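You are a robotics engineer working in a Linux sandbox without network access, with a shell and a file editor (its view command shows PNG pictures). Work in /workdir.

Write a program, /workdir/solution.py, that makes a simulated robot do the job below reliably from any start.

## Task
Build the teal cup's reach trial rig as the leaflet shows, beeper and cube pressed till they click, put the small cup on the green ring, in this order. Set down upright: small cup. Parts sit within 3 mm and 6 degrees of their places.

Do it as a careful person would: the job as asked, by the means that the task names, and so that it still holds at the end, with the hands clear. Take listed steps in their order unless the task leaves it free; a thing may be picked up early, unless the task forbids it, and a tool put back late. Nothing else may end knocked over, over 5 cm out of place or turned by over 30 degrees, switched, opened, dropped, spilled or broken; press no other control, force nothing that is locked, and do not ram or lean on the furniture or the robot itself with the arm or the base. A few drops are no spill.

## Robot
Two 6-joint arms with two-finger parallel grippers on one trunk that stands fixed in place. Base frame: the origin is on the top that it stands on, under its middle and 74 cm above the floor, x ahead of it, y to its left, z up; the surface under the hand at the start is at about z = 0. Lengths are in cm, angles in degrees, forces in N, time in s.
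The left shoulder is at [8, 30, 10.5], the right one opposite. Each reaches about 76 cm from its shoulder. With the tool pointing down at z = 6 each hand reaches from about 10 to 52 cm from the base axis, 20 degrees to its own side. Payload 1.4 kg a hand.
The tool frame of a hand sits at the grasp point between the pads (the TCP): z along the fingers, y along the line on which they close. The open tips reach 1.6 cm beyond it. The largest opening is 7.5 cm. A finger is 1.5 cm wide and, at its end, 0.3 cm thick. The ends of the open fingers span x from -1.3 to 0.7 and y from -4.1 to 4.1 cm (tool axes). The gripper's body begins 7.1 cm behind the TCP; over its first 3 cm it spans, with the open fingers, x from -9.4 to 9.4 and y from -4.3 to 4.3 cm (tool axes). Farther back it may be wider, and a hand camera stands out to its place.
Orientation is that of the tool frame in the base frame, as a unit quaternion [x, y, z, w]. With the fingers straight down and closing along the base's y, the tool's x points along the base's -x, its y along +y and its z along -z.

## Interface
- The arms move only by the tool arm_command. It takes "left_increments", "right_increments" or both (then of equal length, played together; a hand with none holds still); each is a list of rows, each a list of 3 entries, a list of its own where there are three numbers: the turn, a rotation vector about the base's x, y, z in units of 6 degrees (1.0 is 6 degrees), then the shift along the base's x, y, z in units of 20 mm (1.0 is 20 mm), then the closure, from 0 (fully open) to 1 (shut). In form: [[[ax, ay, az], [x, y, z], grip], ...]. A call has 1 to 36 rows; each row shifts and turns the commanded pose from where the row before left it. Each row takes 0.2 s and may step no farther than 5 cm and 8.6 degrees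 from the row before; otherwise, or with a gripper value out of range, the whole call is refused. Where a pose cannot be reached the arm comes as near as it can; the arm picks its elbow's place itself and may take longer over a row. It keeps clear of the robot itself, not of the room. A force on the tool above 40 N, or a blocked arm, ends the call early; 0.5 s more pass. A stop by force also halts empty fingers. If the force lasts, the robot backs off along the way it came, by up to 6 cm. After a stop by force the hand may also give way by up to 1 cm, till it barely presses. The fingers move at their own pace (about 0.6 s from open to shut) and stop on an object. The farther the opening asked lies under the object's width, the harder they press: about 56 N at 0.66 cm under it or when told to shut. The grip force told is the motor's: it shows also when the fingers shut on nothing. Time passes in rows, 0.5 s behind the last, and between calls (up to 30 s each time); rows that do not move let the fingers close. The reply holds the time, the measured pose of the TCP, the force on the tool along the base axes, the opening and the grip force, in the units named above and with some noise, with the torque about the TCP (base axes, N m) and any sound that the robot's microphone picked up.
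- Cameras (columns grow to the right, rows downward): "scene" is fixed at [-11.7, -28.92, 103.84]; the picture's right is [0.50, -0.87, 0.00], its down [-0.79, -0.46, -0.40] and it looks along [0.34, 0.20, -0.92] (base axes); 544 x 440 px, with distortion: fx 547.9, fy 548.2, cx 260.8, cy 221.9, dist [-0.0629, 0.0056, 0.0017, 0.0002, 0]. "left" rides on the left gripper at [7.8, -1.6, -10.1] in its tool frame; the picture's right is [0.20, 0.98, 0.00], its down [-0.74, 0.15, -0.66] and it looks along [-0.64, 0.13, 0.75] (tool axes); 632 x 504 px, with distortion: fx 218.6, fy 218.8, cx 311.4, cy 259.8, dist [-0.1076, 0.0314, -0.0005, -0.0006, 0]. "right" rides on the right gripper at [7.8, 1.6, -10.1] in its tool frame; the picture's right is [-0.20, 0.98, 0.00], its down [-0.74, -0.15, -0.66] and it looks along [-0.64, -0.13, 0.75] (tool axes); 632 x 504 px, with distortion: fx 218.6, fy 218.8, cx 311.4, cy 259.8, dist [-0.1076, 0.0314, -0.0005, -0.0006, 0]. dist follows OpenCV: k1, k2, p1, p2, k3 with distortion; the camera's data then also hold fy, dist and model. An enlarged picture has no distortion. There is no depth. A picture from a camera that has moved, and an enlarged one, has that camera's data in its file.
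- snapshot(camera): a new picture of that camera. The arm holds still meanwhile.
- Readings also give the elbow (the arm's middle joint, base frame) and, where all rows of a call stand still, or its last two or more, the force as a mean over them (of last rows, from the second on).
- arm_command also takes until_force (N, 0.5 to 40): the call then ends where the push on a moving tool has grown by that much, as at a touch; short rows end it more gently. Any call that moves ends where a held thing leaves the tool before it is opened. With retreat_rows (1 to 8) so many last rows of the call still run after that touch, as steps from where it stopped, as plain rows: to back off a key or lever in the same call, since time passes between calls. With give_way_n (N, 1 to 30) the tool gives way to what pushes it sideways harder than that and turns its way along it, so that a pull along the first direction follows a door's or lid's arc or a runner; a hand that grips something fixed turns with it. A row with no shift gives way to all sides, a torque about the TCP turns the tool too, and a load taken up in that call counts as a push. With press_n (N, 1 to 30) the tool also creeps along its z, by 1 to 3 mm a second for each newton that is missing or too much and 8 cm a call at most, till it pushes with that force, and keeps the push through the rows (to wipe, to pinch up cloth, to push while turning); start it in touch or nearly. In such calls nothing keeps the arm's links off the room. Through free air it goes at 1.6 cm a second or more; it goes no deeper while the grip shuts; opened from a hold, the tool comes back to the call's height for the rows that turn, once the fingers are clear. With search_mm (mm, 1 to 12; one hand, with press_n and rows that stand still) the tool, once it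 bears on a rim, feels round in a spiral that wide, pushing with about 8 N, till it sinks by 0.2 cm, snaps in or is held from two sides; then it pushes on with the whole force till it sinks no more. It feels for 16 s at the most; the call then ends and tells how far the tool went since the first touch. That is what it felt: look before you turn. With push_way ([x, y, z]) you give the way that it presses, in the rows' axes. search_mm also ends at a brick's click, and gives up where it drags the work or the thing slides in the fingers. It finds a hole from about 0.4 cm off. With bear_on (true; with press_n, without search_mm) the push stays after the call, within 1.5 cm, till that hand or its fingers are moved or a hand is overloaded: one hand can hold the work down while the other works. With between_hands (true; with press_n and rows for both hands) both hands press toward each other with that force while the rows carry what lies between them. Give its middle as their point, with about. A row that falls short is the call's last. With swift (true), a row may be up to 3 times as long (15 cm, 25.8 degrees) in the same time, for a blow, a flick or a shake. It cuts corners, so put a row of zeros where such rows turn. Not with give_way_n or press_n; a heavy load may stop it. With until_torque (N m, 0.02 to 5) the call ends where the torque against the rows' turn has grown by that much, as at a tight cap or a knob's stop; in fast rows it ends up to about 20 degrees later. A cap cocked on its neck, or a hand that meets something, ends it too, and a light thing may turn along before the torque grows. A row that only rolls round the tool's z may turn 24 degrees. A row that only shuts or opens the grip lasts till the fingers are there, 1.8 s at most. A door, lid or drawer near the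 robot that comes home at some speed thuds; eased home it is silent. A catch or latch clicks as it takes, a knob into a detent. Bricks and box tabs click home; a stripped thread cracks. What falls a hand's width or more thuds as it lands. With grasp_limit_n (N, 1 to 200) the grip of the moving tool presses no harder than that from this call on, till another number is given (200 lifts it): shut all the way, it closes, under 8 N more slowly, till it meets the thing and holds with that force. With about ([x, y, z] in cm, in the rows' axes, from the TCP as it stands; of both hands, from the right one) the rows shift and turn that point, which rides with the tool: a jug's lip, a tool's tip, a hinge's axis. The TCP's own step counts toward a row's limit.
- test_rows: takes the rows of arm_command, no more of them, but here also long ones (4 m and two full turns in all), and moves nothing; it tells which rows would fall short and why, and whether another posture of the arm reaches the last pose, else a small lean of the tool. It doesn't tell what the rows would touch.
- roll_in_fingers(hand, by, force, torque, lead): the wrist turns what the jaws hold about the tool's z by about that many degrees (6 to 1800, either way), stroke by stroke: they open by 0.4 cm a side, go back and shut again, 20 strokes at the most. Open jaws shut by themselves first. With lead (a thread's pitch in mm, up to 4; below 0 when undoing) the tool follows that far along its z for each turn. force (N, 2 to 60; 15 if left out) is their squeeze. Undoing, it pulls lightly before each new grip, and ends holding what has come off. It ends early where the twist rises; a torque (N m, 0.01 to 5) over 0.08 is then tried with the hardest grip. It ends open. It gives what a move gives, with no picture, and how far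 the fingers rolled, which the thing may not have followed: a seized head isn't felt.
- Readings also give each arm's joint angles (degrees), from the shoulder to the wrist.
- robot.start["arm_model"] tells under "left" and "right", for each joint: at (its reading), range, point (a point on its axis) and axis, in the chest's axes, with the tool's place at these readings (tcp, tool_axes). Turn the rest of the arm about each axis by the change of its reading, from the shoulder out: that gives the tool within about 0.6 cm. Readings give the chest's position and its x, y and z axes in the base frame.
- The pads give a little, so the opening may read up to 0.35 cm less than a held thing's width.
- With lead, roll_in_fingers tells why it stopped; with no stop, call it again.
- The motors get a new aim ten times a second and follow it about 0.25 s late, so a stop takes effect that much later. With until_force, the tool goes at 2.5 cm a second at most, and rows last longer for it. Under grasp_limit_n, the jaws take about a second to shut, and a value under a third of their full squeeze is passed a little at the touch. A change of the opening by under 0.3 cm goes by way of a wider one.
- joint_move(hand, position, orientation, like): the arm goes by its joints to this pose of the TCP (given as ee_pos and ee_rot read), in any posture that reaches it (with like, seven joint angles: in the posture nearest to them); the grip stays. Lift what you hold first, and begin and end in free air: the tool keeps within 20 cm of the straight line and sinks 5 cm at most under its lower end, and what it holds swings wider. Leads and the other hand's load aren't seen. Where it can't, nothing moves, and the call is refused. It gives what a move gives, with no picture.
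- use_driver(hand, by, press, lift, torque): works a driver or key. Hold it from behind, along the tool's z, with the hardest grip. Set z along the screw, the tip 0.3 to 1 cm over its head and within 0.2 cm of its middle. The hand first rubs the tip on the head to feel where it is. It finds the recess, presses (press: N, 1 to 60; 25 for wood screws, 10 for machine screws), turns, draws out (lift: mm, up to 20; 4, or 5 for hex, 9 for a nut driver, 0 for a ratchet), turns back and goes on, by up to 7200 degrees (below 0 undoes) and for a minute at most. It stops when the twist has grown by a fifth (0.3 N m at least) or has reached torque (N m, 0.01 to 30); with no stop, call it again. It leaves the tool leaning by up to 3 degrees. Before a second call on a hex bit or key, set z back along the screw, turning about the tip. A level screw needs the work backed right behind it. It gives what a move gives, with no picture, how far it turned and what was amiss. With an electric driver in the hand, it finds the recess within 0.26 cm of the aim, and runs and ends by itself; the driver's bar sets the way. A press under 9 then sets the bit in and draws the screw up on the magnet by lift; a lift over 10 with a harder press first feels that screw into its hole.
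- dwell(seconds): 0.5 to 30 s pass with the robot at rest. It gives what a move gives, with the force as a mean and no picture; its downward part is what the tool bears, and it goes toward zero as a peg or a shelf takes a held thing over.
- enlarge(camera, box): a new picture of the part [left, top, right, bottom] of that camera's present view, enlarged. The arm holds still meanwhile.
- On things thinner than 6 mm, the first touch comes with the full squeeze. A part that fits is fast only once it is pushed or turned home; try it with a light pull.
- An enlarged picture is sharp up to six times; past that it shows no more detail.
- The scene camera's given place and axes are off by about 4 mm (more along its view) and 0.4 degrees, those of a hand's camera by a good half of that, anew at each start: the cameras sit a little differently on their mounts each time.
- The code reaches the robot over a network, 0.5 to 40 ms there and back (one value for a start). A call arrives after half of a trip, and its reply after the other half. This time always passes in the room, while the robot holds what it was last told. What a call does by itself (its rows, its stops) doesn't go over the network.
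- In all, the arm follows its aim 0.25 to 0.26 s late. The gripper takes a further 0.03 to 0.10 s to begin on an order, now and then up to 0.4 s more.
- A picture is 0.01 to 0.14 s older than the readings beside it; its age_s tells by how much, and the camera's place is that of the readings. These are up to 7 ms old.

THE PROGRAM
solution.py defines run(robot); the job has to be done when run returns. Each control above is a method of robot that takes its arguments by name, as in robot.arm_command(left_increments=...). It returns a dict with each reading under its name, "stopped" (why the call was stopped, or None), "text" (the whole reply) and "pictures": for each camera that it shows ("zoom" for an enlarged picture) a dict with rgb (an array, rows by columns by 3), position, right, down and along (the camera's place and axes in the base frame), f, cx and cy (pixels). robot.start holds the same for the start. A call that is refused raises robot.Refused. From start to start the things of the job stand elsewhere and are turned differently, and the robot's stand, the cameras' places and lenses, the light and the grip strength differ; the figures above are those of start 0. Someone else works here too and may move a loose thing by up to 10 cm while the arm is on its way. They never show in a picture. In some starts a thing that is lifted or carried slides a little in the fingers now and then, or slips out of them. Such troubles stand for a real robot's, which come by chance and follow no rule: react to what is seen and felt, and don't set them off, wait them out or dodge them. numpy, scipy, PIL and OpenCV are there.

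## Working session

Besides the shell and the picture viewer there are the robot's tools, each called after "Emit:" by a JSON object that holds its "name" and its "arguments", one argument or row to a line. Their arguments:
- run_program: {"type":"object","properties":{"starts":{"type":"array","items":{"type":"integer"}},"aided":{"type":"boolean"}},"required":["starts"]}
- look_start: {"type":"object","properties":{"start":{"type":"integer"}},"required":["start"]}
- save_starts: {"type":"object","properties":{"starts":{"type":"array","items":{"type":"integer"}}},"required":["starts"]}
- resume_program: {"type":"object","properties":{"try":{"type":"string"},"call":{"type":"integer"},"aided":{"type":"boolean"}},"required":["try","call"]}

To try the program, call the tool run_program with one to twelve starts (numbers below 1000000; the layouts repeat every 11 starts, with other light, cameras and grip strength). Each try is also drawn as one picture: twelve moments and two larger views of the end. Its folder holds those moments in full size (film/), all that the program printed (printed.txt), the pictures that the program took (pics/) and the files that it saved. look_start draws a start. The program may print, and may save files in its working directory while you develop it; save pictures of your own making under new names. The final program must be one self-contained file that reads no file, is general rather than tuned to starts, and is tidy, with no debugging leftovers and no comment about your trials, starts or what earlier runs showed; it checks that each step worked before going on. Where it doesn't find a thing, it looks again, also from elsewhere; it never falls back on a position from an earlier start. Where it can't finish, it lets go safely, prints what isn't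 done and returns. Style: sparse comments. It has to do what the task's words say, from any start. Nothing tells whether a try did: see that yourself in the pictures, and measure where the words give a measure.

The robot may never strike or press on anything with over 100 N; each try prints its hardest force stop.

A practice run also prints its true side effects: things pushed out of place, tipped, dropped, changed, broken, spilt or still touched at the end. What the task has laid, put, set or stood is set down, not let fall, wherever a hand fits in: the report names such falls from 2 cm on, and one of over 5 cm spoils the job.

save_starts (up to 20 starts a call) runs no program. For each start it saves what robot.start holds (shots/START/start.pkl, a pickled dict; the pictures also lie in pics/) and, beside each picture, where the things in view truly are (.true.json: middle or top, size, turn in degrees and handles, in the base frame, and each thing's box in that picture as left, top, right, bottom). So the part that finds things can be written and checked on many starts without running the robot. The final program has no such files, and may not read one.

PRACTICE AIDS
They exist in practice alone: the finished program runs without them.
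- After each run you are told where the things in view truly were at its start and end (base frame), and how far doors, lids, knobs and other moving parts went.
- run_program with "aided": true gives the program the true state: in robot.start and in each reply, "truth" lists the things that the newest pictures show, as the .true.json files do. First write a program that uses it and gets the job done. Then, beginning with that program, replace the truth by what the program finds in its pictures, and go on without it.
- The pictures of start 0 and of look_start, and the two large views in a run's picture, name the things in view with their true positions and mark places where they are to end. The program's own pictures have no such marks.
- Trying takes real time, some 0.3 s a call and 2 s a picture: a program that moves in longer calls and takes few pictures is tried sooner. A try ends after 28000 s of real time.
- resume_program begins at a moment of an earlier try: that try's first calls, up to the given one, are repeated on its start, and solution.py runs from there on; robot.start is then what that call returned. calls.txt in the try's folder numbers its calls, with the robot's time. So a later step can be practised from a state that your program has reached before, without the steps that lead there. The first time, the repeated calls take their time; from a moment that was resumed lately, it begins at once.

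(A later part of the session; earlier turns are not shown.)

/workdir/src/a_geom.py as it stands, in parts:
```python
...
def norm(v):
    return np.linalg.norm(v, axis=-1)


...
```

Emit:
{"name": "run_program", "arguments": {
  "starts": [201,202,203,204,205,206,207,208,209,210,211],
  "aided": false
}}

```text
start 201: the program ran to its end; ended at 259 s after 204 calls; force stops 0; side effects: none; picture: runs/041_start201/film.png
truly, at the start (base frame, cm): trial base middle [22.6, -44.6, 1.8], turned -107.0 degrees; slotted post middle [21.5, -2.6, 6.3], turned -90.0 degrees; slotted post middle [21.5, -9.1, 6.3], turned -90.0 degrees; orange screen middle [27.9, -11.1, 4.6], turned -90.0 degrees; top rail middle [14.4, -10.1, 2.3], turned -90.0 degrees; marker cube middle [21.4, -14.6, 2.6], turned -90.0 degrees; blue beeper middle [21.4, -21.1, 2.0], turned -90.0 degrees; small cup middle [25.6, -67.4, 4.1], turned -95.0 degrees; green ring top [19.0, -47.7, 1.4], turned -107.0 degrees; foam windscreen middle [42.0, -31.7, 3.7], turned -26.0 degrees; microphone middle [47.5, -34.4, 2.8], turned -26.0 degrees; microphone mute button middle [50.6, -36.0, 4.3], slid to -0.0 (shut 0.0, open 0.2); cereal bowl middle [52.0, 27.0, 3.4], turned -90.0 degrees; blue wooden block middle [28.0, 20.0, 2.0], turned -93.0 degrees; green wooden block middle [22.0, 30.0, 2.0], turned -59.0 degrees; yellow corn tub middle [23.0, 42.0, 2.8], turned -60.0 degrees
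truly, at the end (base frame, cm): trial base middle [22.6, -44.6, 1.8], turned -107.0 degrees; slotted post middle [30.2, -38.6, 6.9], turned -108.0 degrees; slotted post middle [25.5, -53.8, 6.9], turned -107.0 degrees; orange screen middle [27.8, -46.1, 7.4], turned 73.0 degrees; top rail middle [27.8, -46.2, 12.9], turned -107.0 degrees; marker cube middle [27.8, -46.2, 15.0], turned 73.0 degrees; blue beeper middle [22.5, -38.3, 2.6], turned -155.0 degrees; small cup middle [19.1, -47.6, 5.5], turned -66.0 degrees; green ring top [19.0, -47.7, 1.4], turned -107.0 degrees; yellow corn tub middle [23.0, 42.0, 2.8], turned -60.0 degrees; grey tray middle [47.0, 53.0, 1.8], turned 0.0 degrees; green wooden block middle [22.0, 30.0, 2.0], turned -59.0 degrees; cereal bowl middle [52.0, 27.0, 3.4], turned -90.0 degrees; foam windscreen middle [42.0, -31.7, 3.7], turned -26.0 degrees; blue wooden block middle [28.0, 20.0, 2.0], turned -93.0 degrees; red tomato tub middle [41.3, -59.5, 4.1], turned 25.0 degrees
truly, parts that move: microphone mute button slides from 0 (shut) to 2 (open) mm: -0 at the start, -0 to -0 on the way, -0 at the end
The rig is built and the cup is on its ring.

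start 202: the program ran to its end; ended at 321 s after 251 calls; force stops 0; side effects: none; picture: runs/041_start202/film.png
truly, at the start (base frame, cm): trial base middle [24.1, -19.8, 1.8], turned -93.0 degrees; slotted post middle [27.6, 19.6, 6.3], turned -97.0 degrees; slotted post middle [26.8, 13.2, 6.3], turned -97.0 degrees; orange screen middle [33.0, 10.4, 4.6], turned -97.0 degrees; top rail middle [19.7, 13.1, 2.3], turned -97.0 degrees; marker cube middle [26.1, 7.7, 2.6], turned -97.0 degrees; blue beeper middle [25.3, 1.3, 2.0], turned -97.0 degrees; small cup middle [28.2, -44.7, 4.1], turned -133.0 degrees; green ring top [21.4, -23.6, 1.4], turned -93.0 degrees; yellow wooden block middle [33.0, 29.0, 2.0], turned -76.0 degrees; blue wooden block middle [28.0, 40.0, 2.0], turned -93.0 degrees; trial rig leaflet middle [53.0, 16.5, 13.3], turned -90.0 degrees; red tomato tub middle [45.2, -44.9, 4.1], turned -36.0 degrees; microphone mute button middle [50.6, -16.0, 4.3], slid to -0.0 (shut 0.0, open 0.2); red wooden block middle [23.0, 32.0, 2.0], turned -110.0 degrees; microphone middle [47.5, -14.4, 2.8], turned -26.0 degrees
truly, at the end (base frame, cm): trial base middle [24.1, -19.8, 1.8], turned -93.0 degrees; slotted post middle [30.1, -12.1, 6.9], turned 177.0 degrees; slotted post middle [29.2, -28.1, 6.9], turned -93.0 degrees; orange screen middle [29.6, -20.2, 7.4], turned -94.0 degrees; top rail middle [29.7, -20.1, 12.9], turned -94.0 degrees; marker cube middle [29.7, -20.1, 15.0], turned -93.0 degrees; blue beeper middle [22.5, -13.6, 2.6], turned -109.0 degrees; small cup middle [21.5, -23.7, 5.5], turned -15.0 degrees; blue wooden block middle [28.0, 40.0, 2.0], turned -93.0 degrees; green wooden block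 middle [22.0, 50.0, 2.0], turned -59.0 degrees; yellow corn tub middle [23.0, 62.0, 2.8], turned -60.0 degrees; cereal bowl middle [52.0, 47.0, 3.4], turned -90.0 degrees; yellow wooden block middle [33.0, 29.0, 2.0], turned -76.0 degrees; red wooden block middle [23.0, 32.0, 2.0], turned -110.0 degrees; foam windscreen middle [42.0, -11.7, 3.7], turned -26.0 degrees; grey tray middle [47.0, 73.0, 1.8], turned 0.0 degrees
truly, parts that move: microphone mute button slides from 0 (shut) to 2 (open) mm: -0 at the start, -0 to -0 on the way, -0 at the end
The rig is built and the cup is on its ring.

start 203: the program ran to its end; ended at 265 s after 212 calls; force stops 0; side effects: none; picture: runs/041_start203/film.png
truly, at the start (base frame, cm): trial base middle [21.8, -34.9, 1.8], turned -94.0 degrees; slotted post middle [20.3, 7.8, 6.3], turned -98.0 degrees; slotted post middle [19.4, 1.4, 6.3], turned -98.0 degrees; orange screen middle [25.5, -1.6, 4.6], turned -98.0 degrees; top rail middle [12.3, 1.4, 2.3], turned -98.0 degrees; marker cube middle [18.6, -4.1, 2.6], turned -98.0 degrees; blue beeper middle [17.6, -10.5, 2.0], turned -98.0 degrees; small cup middle [25.4, -57.1, 4.1], turned -130.0 degrees; green ring top [19.0, -38.7, 1.4], turned -94.0 degrees; foam windscreen middle [42.0, -21.7, 3.7], turned -26.0 degrees; microphone middle [47.5, -24.4, 2.8], turned -26.0 degrees; microphone mute button middle [50.6, -26.0, 4.3], slid to -0.0 (shut 0.0, open 0.2); blue wooden block middle [28.0, 30.0, 2.0], turned -93.0 degrees; yellow wooden block middle [33.0, 19.0, 2.0], turned -76.0 degrees; cereal bowl middle [52.0, 37.0, 3.4], turned -90.0 degrees; red wooden block middle [23.0, 22.0, 2.0], turned -110.0 degrees
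truly, at the end (base frame, cm): trial base middle [21.8, -34.9, 1.8], turned -94.0 degrees; slotted post middle [27.9, -27.3, 6.9], turned -95.0 degrees; slotted post middle [26.6, -43.3, 6.9], turned 176.0 degrees; orange screen middle [27.2, -35.2, 7.4], turned 85.0 degrees; top rail middle [27.3, -35.3, 12.9], turned -94.0 degrees; marker cube middle [27.3, -35.3, 15.0], turned 175.0 degrees; blue beeper middle [20.3, -28.7, 2.6], turned -125.0 degrees; small cup middle [19.0, -38.7, 5.5], turned -70.0 degrees; green ring top [19.0, -38.7, 1.4], turned -94.0 degrees; yellow corn tub middle [23.0, 52.0, 2.8], turned -60.0 degrees; green wooden block middle [22.0, 40.0, 2.0], turned -59.0 degrees; blue wooden block middle [28.0, 30.0, 2.0], turned -93.0 degrees; cereal bowl middle [52.0, 37.0, 3.4], turned -90.0 degrees; grey tray middle [47.0, 63.0, 1.8], turned 0.0 degrees; red wooden block middle [23.0, 22.0, 2.0], turned -110.0 degrees; yellow wooden block middle [33.0, 19.0, 2.0], turned -76.0 degrees
truly, parts that move: microphone mute button slides from 0 (shut) to 2 (open) mm: -0 at the start, -0 to -0 on the way, -0 at the end
The rig is built and the cup is on its ring.

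start 204: the program ran to its end; ended at 288 s after 229 calls; force stops 0; side effects: none; picture: runs/041_start204/film.png
truly, at the start (base frame, cm): trial base middle [22.9, -18.2, 1.8], turned -93.0 degrees; slotted post middle [21.9, 17.0, 6.3], turned -88.0 degrees; slotted post middle [22.1, 10.5, 6.3], turned -88.0 degrees; orange screen middle [28.7, 8.7, 4.6], turned -88.0 degrees; top rail middle [15.2, 9.2, 2.3], turned -88.0 degrees; marker cube middle [22.3, 5.0, 2.6], turned -88.0 degrees; blue beeper middle [22.5, -1.5, 2.0], turned -88.0 degrees; small cup middle [25.3, -45.2, 4.1], turned -128.0 degrees; green ring top [20.2, -22.1, 1.4], turned -93.0 degrees; yellow wooden block middle [33.0, 29.0, 2.0], turned -76.0 degrees; blue wooden block middle [28.0, 40.0, 2.0], turned -93.0 degrees; trial rig leaflet middle [53.0, 16.5, 13.3], turned -90.0 degrees; microphone mute button middle [50.6, -16.0, 4.3], slid to -0.0 (shut 0.0, open 0.2); red wooden block middle [23.0, 32.0, 2.0], turned -110.0 degrees; microphone middle [47.5, -14.4, 2.8], turned -26.0 degrees; foam windscreen middle [42.0, -11.7, 3.7], turned -26.0 degrees
truly, at the end (base frame, cm): trial base middle [22.9, -18.2, 1.8], turned -93.0 degrees; slotted post middle [28.8, -10.5, 6.9], turned -93.0 degrees; slotted post middle [28.0, -26.5, 6.9], turned -93.0 degrees; orange screen middle [28.4, -18.6, 7.4], turned -93.0 degrees; top rail middle [28.4, -18.4, 12.9], turned -93.0 degrees; marker cube middle [28.4, -18.4, 15.0], turned -94.0 degrees; blue beeper middle [21.2, -12.1, 2.6], turned -92.0 degrees; small cup middle [20.2, -22.0, 5.5], turned -1.0 degrees; green ring top [20.2, -22.1, 1.4], turned -93.0 degrees; blue wooden block middle [28.0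, 40.0, 2.0], turned -93.0 degrees; green wooden block middle [22.0, 50.0, 2.0], turned -59.0 degrees; yellow corn tub middle [23.0, 62.0, 2.8], turned -60.0 degrees; cereal bowl middle [52.0, 47.0, 3.4], turned -90.0 degrees; red wooden block middle [23.0, 32.0, 2.0], turned -110.0 degrees; yellow wooden block middle [33.0, 29.0, 2.0], turned -76.0 degrees; foam windscreen middle [42.0, -11.7, 3.7], turned -26.0 degrees
truly, parts that move: microphone mute button slides from 0 (shut) to 2 (open) mm: -0 at the start, -0 to -0 on the way, -0 at the end
The rig is built and the cup is on its ring.

start 205: the program ran to its end; ended at 305 s after 245 calls; force stops 0; side effects: none; picture: runs/041_start205/film.png
truly, at the start (base frame, cm): trial base middle [23.2, -41.6, 1.8], turned -90.0 degrees; slotted post middle [30.4, -0.7, 6.3], turned -99.0 degrees; slotted post middle [29.4, -7.1, 6.3], turned -99.0 degrees; orange screen middle [35.5, -10.0, 4.6], turned -99.0 degrees; top rail middle [22.3, -7.0, 2.3], turned -99.0 degrees; marker cube middle [28.6, -12.5, 2.6], turned -99.0 degrees; blue beeper middle [27.6, -19.0, 2.0], turned -99.0 degrees; small cup middle [26.7, -63.5, 4.1], turned -97.0 degrees; green ring top [20.7, -45.6, 1.4], turned -90.0 degrees; foam windscreen middle [42.0, -31.7, 3.7], turned -26.0 degrees; microphone middle [47.5, -34.4, 2.8], turned -26.0 degrees; microphone mute button middle [50.6, -36.0, 4.3], slid to -0.0 (shut 0.0, open 0.2); cereal bowl middle [52.0, 27.0, 3.4], turned -90.0 degrees; blue wooden block middle [28.0, 20.0, 2.0], turned -93.0 degrees; green wooden block middle [22.0, 30.0, 2.0], turned -59.0 degrees; yellow corn tub middle [23.0, 42.0, 2.8], turned -60.0 degrees
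truly, at the end (base frame, cm): trial base middle [23.2, -41.6, 1.8], turned -90.0 degrees; slotted post middle [28.8, -33.7, 6.9], turned -90.0 degrees; slotted post middle [28.7, -49.6, 6.9], turned -90.0 degrees; orange screen middle [28.7, -41.6, 7.4], turned 89.0 degrees; top rail middle [28.7, -41.7, 12.9], turned -90.0 degrees; marker cube middle [28.7, -41.7, 15.0], turned 90.0 degrees; blue beeper middle [21.3, -35.6, 2.6], turned -138.0 degrees; small cup middle [20.8, -45.7, 5.5], turned -52.0 degrees; green ring top [20.7, -45.6, 1.4], turned -90.0 degrees; yellow corn tub middle [23.0, 42.0, 2.8], turned -60.0 degrees; grey tray middle [47.0, 53.0, 1.8], turned 0.0 degrees; green wooden block middle [22.0, 30.0, 2.0], turned -59.0 degrees; cereal bowl middle [52.0, 27.0, 3.4], turned -90.0 degrees; foam windscreen middle [42.0, -31.7, 3.7], turned -26.0 degrees; blue wooden block middle [28.0, 20.0, 2.0], turned -93.0 degrees; microphone middle [47.5, -34.4, 2.8], turned -26.0 degrees
truly, parts that move: microphone mute button slides from 0 (shut) to 2 (open) mm: -0 at the start, -0 to -0 on the way, -0 at the end
The rig is built and the cup is on its ring.

start 206: the program ran to its end; ended at 290 s after 227 calls; force stops 0; side effects: none; picture: runs/041_start206/film.png
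truly, at the start (base frame, cm): trial base middle [23.4, -36.0, 1.8], turned -92.0 degrees; slotted post middle [22.3, 5.3, 6.3], turned -102.0 degrees; slotted post middle [21.0, -1.1, 6.3], turned -102.0 degrees; orange screen middle [27.0, -4.4, 4.6], turned -102.0 degrees; top rail middle [14.0, -0.7, 2.3], turned -102.0 degrees; marker cube middle [19.9, -6.5, 2.6], turned -102.0 degrees; blue beeper middle [18.6, -12.8, 2.0], turned -102.0 degrees; small cup middle [23.9, -56.7, 4.1], turned -82.0 degrees; green ring top [20.8, -39.9, 1.4], turned -92.0 degrees; foam windscreen middle [42.0, -21.7, 3.7], turned -26.0 degrees; microphone middle [47.5, -24.4, 2.8], turned -26.0 degrees; microphone mute button middle [50.6, -26.0, 4.3], slid to -0.0 (shut 0.0, open 0.2); blue wooden block middle [28.0, 30.0, 2.0], turned -93.0 degrees; yellow wooden block middle [33.0, 19.0, 2.0], turned -76.0 degrees; cereal bowl middle [52.0, 37.0, 3.4], turned -90.0 degrees; red wooden block middle [23.0, 22.0, 2.0], turned -110.0 degrees
truly, at the end (base frame, cm): trial base middle [23.5, -36.0, 1.8], turned -92.0 degrees; slotted post middle [29.2, -28.1, 6.9], turned -91.0 degrees; slotted post middle [28.7, -44.1, 6.9], turned -92.0 degrees; orange screen middle [28.9, -36.2, 7.4], turned 88.0 degrees; top rail middle [28.9, -36.1, 12.9], turned -91.0 degrees; marker cube middle [28.9, -36.1, 15.0], turned 178.0 degrees; blue beeper middle [21.6, -29.9, 2.6], turned -136.0 degrees; small cup middle [20.8, -39.8, 5.5], turned -59.0 degrees; green ring top [20.8, -39.9, 1.4], turned -92.0 degrees; yellow corn tub middle [23.0, 52.0, 2.8], turned -60.0 degrees; green wooden block middle [22.0, 40.0, 2.0], turned -59.0 degrees; grey tray middle [47.0, 63.0, 1.8], turned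 0.0 degrees; blue wooden block middle [28.0, 30.0, 2.0], turned -93.0 degrees; cereal bowl middle [52.0, 37.0, 3.4], turned -90.0 degrees; red wooden block middle [23.0, 22.0, 2.0], turned -110.0 degrees; yellow wooden block middle [33.0, 19.0, 2.0], turned -76.0 degrees
truly, parts that move: microphone mute button slides from 0 (shut) to 2 (open) mm: -0 at the start, -0 to -0 on the way, -0 at the end
The rig is built and the cup is on its ring.

start 207: the program ran to its end; ended at 288 s after 233 calls; force stops 0; side effects: none; picture: runs/041_start207/film.png
truly, at the start (base frame, cm): trial base middle [24.5, -39.9, 1.8], turned -84.0 degrees; slotted post middle [17.6, -1.1, 6.3], turned -91.0 degrees; slotted post middle [17.6, -7.6, 6.3], turned -91.0 degrees; orange screen middle [24.0, -9.6, 4.6], turned -91.0 degrees; top rail middle [10.6, -8.5, 2.3], turned -91.0 degrees; marker cube middle [17.5, -13.1, 2.6], turned -91.0 degrees; blue beeper middle [17.4, -19.6, 2.0], turned -91.0 degrees; small cup middle [26.8, -61.4, 4.1], turned -115.0 degrees; green ring top [22.4, -44.1, 1.4], turned -84.0 degrees; foam windscreen middle [42.0, -31.7, 3.7], turned -26.0 degrees; microphone middle [47.5, -34.4, 2.8], turned -26.0 degrees; microphone mute button middle [50.6, -36.0, 4.3], slid to -0.0 (shut 0.0, open 0.2); cereal bowl middle [52.0, 27.0, 3.4], turned -90.0 degrees; blue wooden block middle [28.0, 20.0, 2.0], turned -93.0 degrees; green wooden block middle [22.0, 30.0, 2.0], turned -59.0 degrees; yellow corn tub middle [23.0, 42.0, 2.8], turned -60.0 degrees
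truly, at the end (base frame, cm): trial base middle [24.5, -39.9, 1.8], turned -84.0 degrees; slotted post middle [29.1, -31.4, 6.9], turned -84.0 degrees; slotted post middle [30.8, -47.3, 6.9], turned -84.0 degrees; orange screen middle [29.9, -39.3, 7.4], turned 96.0 degrees; top rail middle [29.9, -39.4, 12.9], turned -84.0 degrees; marker cube middle [29.9, -39.4, 15.0], turned 96.0 degrees; blue beeper middle [21.9, -34.1, 2.6], turned -108.0 degrees; small cup middle [22.4, -44.1, 5.5], turned -68.0 degrees; green ring top [22.4, -44.1, 1.4], turned -84.0 degrees; cereal bowl middle [52.0, 27.0, 3.4], turned -90.0 degrees; blue wooden block middle [28.0, 20.0, 2.0], turned -93.0 degrees; green wooden block middle [22.0, 30.0, 2.0], turned -59.0 degrees; yellow corn tub middle [23.0, 42.0, 2.8], turned -60.0 degrees; yellow wooden block middle [33.0, 9.0, 2.0], turned -76.0 degrees; red wooden block middle [23.0, 12.0, 2.0], turned -110.0 degrees; grey tray middle [47.0, 53.0, 1.8], turned 0.0 degrees
truly, parts that move: microphone mute button slides from 0 (shut) to 2 (open) mm: -0 at the start, -0 to -0 on the way, -0 at the end
Setback: the arm was held up (stopped in row 11 (right hand): the held thing left the tool; the commanded pose is now the measured one).
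Setback: the beeper is not home.
The rig is built and the cup is on its ring.

start 208: the program ran to its end; ended at 297 s after 242 calls; force stops 0; side effects: none; picture: runs/041_start208/film.png
truly, at the start (base frame, cm): trial base middle [23.5, -16.5, 1.8], turned -90.0 degrees; slotted post middle [26.5, 19.6, 6.3], turned -86.0 degrees; slotted post middle [27.1, 13.1, 6.3], turned -86.0 degrees; orange screen middle [33.7, 11.6, 4.6], turned -86.0 degrees; top rail middle [20.2, 11.6, 2.3], turned -86.0 degrees; marker cube middle [27.5, 7.6, 2.6], turned -86.0 degrees; blue beeper middle [28.0, 1.2, 2.0], turned -86.0 degrees; small cup middle [20.2, -44.0, 4.1], turned -144.0 degrees; green ring top [21.0, -20.5, 1.4], turned -90.0 degrees; yellow wooden block middle [33.0, 29.0, 2.0], turned -76.0 degrees; red tomato tub middle [38.0, -38.6, 4.1], turned -19.0 degrees; blue wooden block middle [28.0, 40.0, 2.0], turned -93.0 degrees; trial rig leaflet middle [53.4, 16.8, 13.3], turned -90.0 degrees; microphone mute button middle [50.6, -16.0, 4.3], slid to -0.0 (shut 0.0, open 0.2); microphone middle [47.5, -14.4, 2.8], turned -26.0 degrees; red wooden block middle [23.0, 32.0, 2.0], turned -110.0 degrees
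truly, at the end (base frame, cm): trial base middle [23.5, -16.5, 1.8], turned -90.0 degrees; slotted post middle [28.9, -8.5, 6.9], turned -180.0 degrees; slotted post middle [29.0, -24.5, 6.9], turned -90.0 degrees; orange screen middle [28.9, -16.6, 7.4], turned -90.0 degrees; top rail middle [28.9, -16.6, 12.9], turned -90.0 degrees; marker cube middle [28.9, -16.6, 15.0], turned -90.0 degrees; blue beeper middle [21.5, -10.5, 2.6], turned -88.0 degrees; small cup middle [21.0, -20.6, 5.5], turned -56.0 degrees; green ring top [21.0, -20.5, 1.4], turned -90.0 degrees; blue wooden block middle [28.0, 40.0, 2.0], turned -93.0 degrees; green wooden block middle [22.0, 50.0, 2.0], turned -59.0 degrees; yellow corn tub middle [23.0, 62.0, 2.8], turned -60.0 degrees; cereal bowl middle [52.0, 47.0, 3.4], turned -90.0 degrees; yellow wooden block middle [33.0, 29.0, 2.0], turned -76.0 degrees; red wooden block middle [23.0, 32.0, 2.0], turned -110.0 degrees; foam windscreen middle [42.0, -11.7, 3.7], turned -26.0 degrees
truly, parts that move: microphone mute button slides from 0 (shut) to 2 (open) mm: -0 at the start, -0 to -0 on the way, -0 at the end
The rig is built and the cup is on its ring.

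start 209: the program ran to its end; ended at 273 s after 219 calls; force stops 0; side effects: none; picture: runs/041_start209/film.png
truly, at the start (base frame, cm): trial base middle [25.5, -19.3, 1.8], turned -93.0 degrees; slotted post middle [24.1, 17.8, 6.3], turned -102.0 degrees; slotted post middle [22.8, 11.4, 6.3], turned -102.0 degrees; orange screen middle [28.8, 8.1, 4.6], turned -102.0 degrees; top rail middle [15.8, 11.8, 2.3], turned -102.0 degrees; marker cube middle [21.7, 6.0, 2.6], turned -102.0 degrees; blue beeper middle [20.4, -0.3, 2.0], turned -102.0 degrees; small cup middle [27.1, -42.5, 4.1], turned -129.0 degrees; green ring top [22.8, -23.1, 1.4], turned -93.0 degrees; yellow wooden block middle [33.0, 29.0, 2.0], turned -76.0 degrees; red tomato tub middle [45.9, -42.2, 4.1], turned -41.0 degrees; trial rig leaflet middle [53.0, 16.5, 13.3], turned -90.0 degrees; blue wooden block middle [28.0, 40.0, 2.0], turned -93.0 degrees; microphone mute button middle [50.6, -16.0, 4.3], slid to -0.0 (shut 0.0, open 0.2); microphone middle [47.5, -14.4, 2.8], turned -26.0 degrees; red wooden block middle [23.0, 32.0, 2.0], turned -110.0 degrees
truly, at the end (base frame, cm): trial base middle [25.5, -19.3, 1.8], turned -93.0 degrees; slotted post middle [31.4, -11.6, 6.9], turned -93.0 degrees; slotted post middle [30.6, -27.5, 6.9], turned -93.0 degrees; orange screen middle [30.9, -19.6, 7.4], turned -93.0 degrees; top rail middle [30.9, -19.6, 12.9], turned -93.0 degrees; marker cube middle [30.9, -19.6, 15.0], turned -93.0 degrees; blue beeper middle [23.8, -13.2, 2.6], turned -123.0 degrees; small cup middle [22.8, -23.2, 5.5], turned 26.0 degrees; blue wooden block middle [28.0, 40.0, 2.0], turned -93.0 degrees; green wooden block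 middle [22.0, 50.0, 2.0], turned -59.0 degrees; yellow corn tub middle [23.0, 62.0, 2.8], turned -60.0 degrees; cereal bowl middle [52.0, 47.0, 3.4], turned -90.0 degrees; yellow wooden block middle [33.0, 29.0, 2.0], turned -76.0 degrees; red wooden block middle [23.0, 32.0, 2.0], turned -110.0 degrees; foam windscreen middle [42.0, -11.7, 3.7], turned -26.0 degrees; grey tray middle [47.0, 73.0, 1.8], turned 0.0 degrees
truly, parts that move: microphone mute button slides from 0 (shut) to 2 (open) mm: -0 at the start, -0 to -0 on the way, -0 at the end
The rig is built and the cup is on its ring.

start 210: the program ran to its end; ended at 302 s after 242 calls; force stops 0; side effects: none; picture: runs/041_start210/film.png
truly, at the start (base frame, cm): trial base middle [23.2, -21.1, 1.8], turned -74.0 degrees; slotted post middle [29.8, 17.3, 6.3], turned -86.0 degrees; slotted post middle [30.2, 10.8, 6.3], turned -86.0 degrees; orange screen middle [36.9, 9.3, 4.6], turned -86.0 degrees; top rail middle [23.3, 9.3, 2.3], turned -86.0 degrees; marker cube middle [30.6, 5.3, 2.6], turned -86.0 degrees; blue beeper middle [31.1, -1.2, 2.0], turned -86.0 degrees; small cup middle [20.4, -47.5, 4.1], turned -128.0 degrees; green ring top [21.9, -25.7, 1.4], turned -74.0 degrees; yellow wooden block middle [33.0, 29.0, 2.0], turned -76.0 degrees; red tomato tub middle [43.0, -43.1, 4.1], turned -16.0 degrees; blue wooden block middle [28.0, 40.0, 2.0], turned -93.0 degrees; trial rig leaflet middle [53.0, 16.5, 13.3], turned -90.0 degrees; microphone mute button middle [50.6, -16.0, 4.3], slid to -0.0 (shut 0.0, open 0.2); microphone middle [47.5, -14.4, 2.8], turned -26.0 degrees; red wooden block middle [23.0, 32.0, 2.0], turned -110.0 degrees
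truly, at the end (base frame, cm): trial base middle [23.2, -21.1, 1.8], turned -74.0 degrees; slotted post middle [26.4, -11.9, 6.9], turned -164.0 degrees; slotted post middle [30.7, -27.4, 6.9], turned -74.0 degrees; orange screen middle [28.5, -19.7, 7.4], turned -74.0 degrees; top rail middle [28.5, -19.7, 12.9], turned -74.0 degrees; marker cube middle [28.5, -19.7, 15.0], turned -74.0 degrees; blue beeper middle [19.7, -15.9, 2.6], turned -88.0 degrees; small cup middle [21.9, -25.6, 5.5], turned -38.0 degrees; green ring top [21.9, -25.7, 1.4], turned -74.0 degrees; blue wooden block middle [28.0, 40.0, 2.0], turned -93.0 degrees; green wooden block middle [22.0, 50.0, 2.0], turned -59.0 degrees; yellow corn tub middle [23.0, 62.0, 2.8], turned -60.0 degrees; cereal bowl middle [52.0, 47.0, 3.4], turned -90.0 degrees; yellow wooden block middle [33.0, 29.0, 2.0], turned -76.0 degrees; red wooden block middle [23.0, 32.0, 2.0], turned -110.0 degrees; grey tray middle [47.0, 73.0, 1.8], turned 0.0 degrees
truly, parts that move: microphone mute button slides from 0 (shut) to 2 (open) mm: -0 at the start, -0 to -0 on the way, -0 at the end
The rig is built and the cup is on its ring.

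start 211: the program ran to its end; ended at 274 s after 217 calls; force stops 0; side effects: none; picture: runs/041_start211/film.png
truly, at the start (base frame, cm): trial base middle [23.6, -18.4, 1.8], turned -75.0 degrees; slotted post middle [29.6, 17.6, 6.3], turned -95.0 degrees; slotted post middle [29.0, 11.2, 6.3], turned -95.0 degrees; orange screen middle [35.3, 8.6, 4.6], turned -95.0 degrees; top rail middle [22.0, 10.7, 2.3], turned -95.0 degrees; marker cube middle [28.6, 5.7, 2.6], turned -95.0 degrees; blue beeper middle [28.0, -0.8, 2.0], turned -95.0 degrees; small cup middle [27.7, -41.5, 4.1], turned -96.0 degrees; green ring top [22.2, -22.9, 1.4], turned -75.0 degrees; yellow wooden block middle [33.0, 29.0, 2.0], turned -76.0 degrees; blue wooden block middle [28.0, 40.0, 2.0], turned -93.0 degrees; trial rig leaflet middle [53.0, 16.5, 13.3], turned -90.0 degrees; microphone mute button middle [50.6, -16.0, 4.3], slid to -0.0 (shut 0.0, open 0.2); red wooden block middle [23.0, 32.0, 2.0], turned -110.0 degrees; microphone middle [47.5, -14.4, 2.8], turned -26.0 degrees; foam windscreen middle [42.0, -11.7, 3.7], turned -26.0 degrees
truly, at the end (base frame, cm): trial base middle [23.6, -18.3, 1.8], turned -75.0 degrees; slotted post middle [26.8, -9.2, 6.9], turned -165.0 degrees; slotted post middle [31.0, -24.7, 6.9], turned -75.0 degrees; orange screen middle [29.0, -17.0, 7.4], turned -75.0 degrees; top rail middle [28.9, -17.0, 12.9], turned -75.0 degrees; marker cube middle [28.9, -17.0, 15.0], turned -75.0 degrees; blue beeper middle [20.1, -13.1, 2.6], turned -87.0 degrees; small cup middle [22.2, -22.8, 5.5], turned 53.0 degrees; blue wooden block middle [28.0, 40.0, 2.0], turned -93.0 degrees; green wooden block middle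 [22.0, 50.0, 2.0], turned -59.0 degrees; yellow corn tub middle [23.0, 62.0, 2.8], turned -60.0 degrees; cereal bowl middle [52.0, 47.0, 3.4], turned -90.0 degrees; yellow wooden block middle [33.0, 29.0, 2.0], turned -76.0 degrees; red wooden block middle [23.0, 32.0, 2.0], turned -110.0 degrees; foam windscreen middle [42.0, -11.7, 3.7], turned -26.0 degrees; grey tray middle [47.0, 73.0, 1.8], turned 0.0 degrees
truly, parts that move: microphone mute button slides from 0 (shut) to 2 (open) mm: -0 at the start, -0 to -0 on the way, -0 at the end
The rig is built and the cup is on its ring.
```

```bash
cd /workdir && ls runs/041_start207 && head -5 runs/041_start207/calls.txt && for d in runs/041_*; do echo $d $(grep -c -i 'snap\b' $d/calls.txt) $(grep -i -o 'heard[^;]*' $d/calls.txt | tr '\n' ' '); done; grep -n -i 'left the tool' runs/041_start207/calls.txt | cut -c1-250
cat > tmp/measure.py <<'E'
import numpy as np
# base x,y,yaw | post a, post b, screen, rail, cube (x,y,yaw) | beeper, cup (x,y)
D={201:[(22.6,-44.6,-107),(30.2,-38.6,-108),(25.5,-53.8,-107),(27.8,-46.1,73),(27.8,-46.2,-107),(27.8,-46.2,73),(22.5,-38.3),(19.1,-47.6)],
202:[(24.1,-19.8,-93),(30.1,-12.1,177),(29.2,-28.1,-93),(29.6,-20.2,-94),(29.7,-20.1,-94),(29.7,-20.1,-93),(22.5,-13.6),(21.5,-23.7)],
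203:[(21.8,-34.9,-94),(27.9,-27.3,-95),(26.6,-43.3,176),(27.2,-35.2,85),(27.3,-35.3,-94),(27.3,-35.3,175),(20.3,-28.7),(19.0,-38.7)],
204:[(22.9,-18.2,-93),(28.8,-10.5,-93),(28.0,-26.5,-93),(28.4,-18.6,-93),(28.4,-18.4,-93),(28.4,-18.4,-94),(21.2,-12.1),(20.2,-22.0)],
205:[(23.2,-41.6,-90),(28.8,-33.7,-90),(28.7,-49.6,-90),(28.7,-41.6,89),(28.7,-41.7,-90),(28.7,-41.7,90),(21.3,-35.6),(20.8,-45.7)],
206:[(23.5,-36.0,-92),(29.2,-28.1,-91),(28.7,-44.1,-92),(28.9,-36.2,88),(28.9,-36.1,-91),(28.9,-36.1,178),(21.6,-29.9),(20.8,-39.8)],
207:[(24.5,-39.9,-84),(29.1,-31.4,-84),(30.8,-47.3,-84),(29.9,-39.3,96),(29.9,-39.4,-84),(29.9,-39.4,96),(21.9,-34.1),(22.4,-44.1)],
208:[(23.5,-16.5,-90),(28.9,-8.5,-180),(29.0,-24.5,-90),(28.9,-16.6,-90),(28.9,-16.6,-90),(28.9,-16.6,-90),(21.5,-10.5),(21.0,-20.6)],
209:[(25.5,-19.3,-93),(31.4,-11.6,-93),(30.6,-27.5,-93),(30.9,-19.6,-93),(30.9,-19.6,-93),(30.9,-19.6,-93),(23.8,-13.2),(22.8,-23.2)],
210:[(23.2,-21.1,-74),(26.4,-11.9,-164),(30.7,-27.4,-74),(28.5,-19.7,-74),(28.5,-19.7,-74),(28.5,-19.7,-74),(19.7,-15.9),(21.9,-25.6)],
211:[(23.6,-18.3,-75),(26.8,-9.2,-165),(31.0,-24.7,-75),(29.0,-17.0,-75),(28.9,-17.0,-75),(28.9,-17.0,-75),(20.1,-13.1),(22.2,-22.8)]}
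S=[(-8,5.5),(8,5.5),(0,5.5),(0,5.5),(0,5.5),(-6,-2),(4,-2.5)]
for k,(b,*P) in D.items():
    a=np.radians(b[2]); R=np.array([[np.cos(a),-np.sin(a)],[np.sin(a),np.cos(a)]])
    print(k,'mm',[round(float(10*np.linalg.norm(np.array(p[:2])-b[:2]-R@s)),1) for p,s in zip(P,S)],'deg',[(p[2]-b[2]+45)%90-45 for p in P[:5]])
E
cd tmp && python3 measure.py
```

```text
calls.txt
film
film.png
pics
printed.txt
solution.py
1 0.8 s arm_command
2 3.3 s arm_command
3 3.3 s snapshot
4 11.2 s arm_command
5 11.2 s snapshot
runs/041_start201 0
runs/041_start202 0
runs/041_start203 0
runs/041_start204 0
runs/041_start205 0
runs/041_start206 0
runs/041_start207 0
runs/041_start208 0
runs/041_start209 0
runs/041_start210 0
runs/041_start211 0
201 mm [0.4, 0.6, 1.2, 0.6, 0.6, 0.6, 1.1] deg [-1, 0, 0, 0, 0]
202 mm [0.9, 0.3, 1.1, 1.1, 1.1, 1.3, 1.1] deg [0, 0, -1, -1, 0]
203 mm [0.6, 1.3, 1.2, 0.2, 0.2, 1.1, 0.3] deg [-1, 0, -1, 0, -1]
204 mm [0.1, 0.3, 1.1, 0.9, 0.9, 0.2, 0.6] deg [0, 0, 0, 0, -1]
205 mm [1.4, 0.0, 0.0, 1.0, 1.0, 1.0, 1.4] deg [0, 0, -1, 0, 0]
206 mm [1.2, 0.9, 1.0, 1.3, 1.3, 1.2, 1.3] deg [1, 0, 0, 1, 0]
207 mm [0.5, 0.2, 0.7, 1.0, 1.0, 0.4, 0.5] deg [0, 0, 0, 0, 0]
208 mm [1.0, 0.0, 1.4, 1.4, 1.4, 0.0, 1.0] deg [0, 0, 0, 0, 0]
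209 mm [0.1, 0.8, 0.9, 0.9, 0.9, 0.2, 0.4] deg [0, 0, 0, 0, 0]
210 mm [1.2, 1.3, 1.2, 1.2, 1.2, 0.8, 0.3] deg [0, 0, 0, 0, 0]
211 mm [0.7, 1.0, 1.5, 1.2, 1.2, 0.8, 0.2] deg [0, 0, 0, 0, 0]
```

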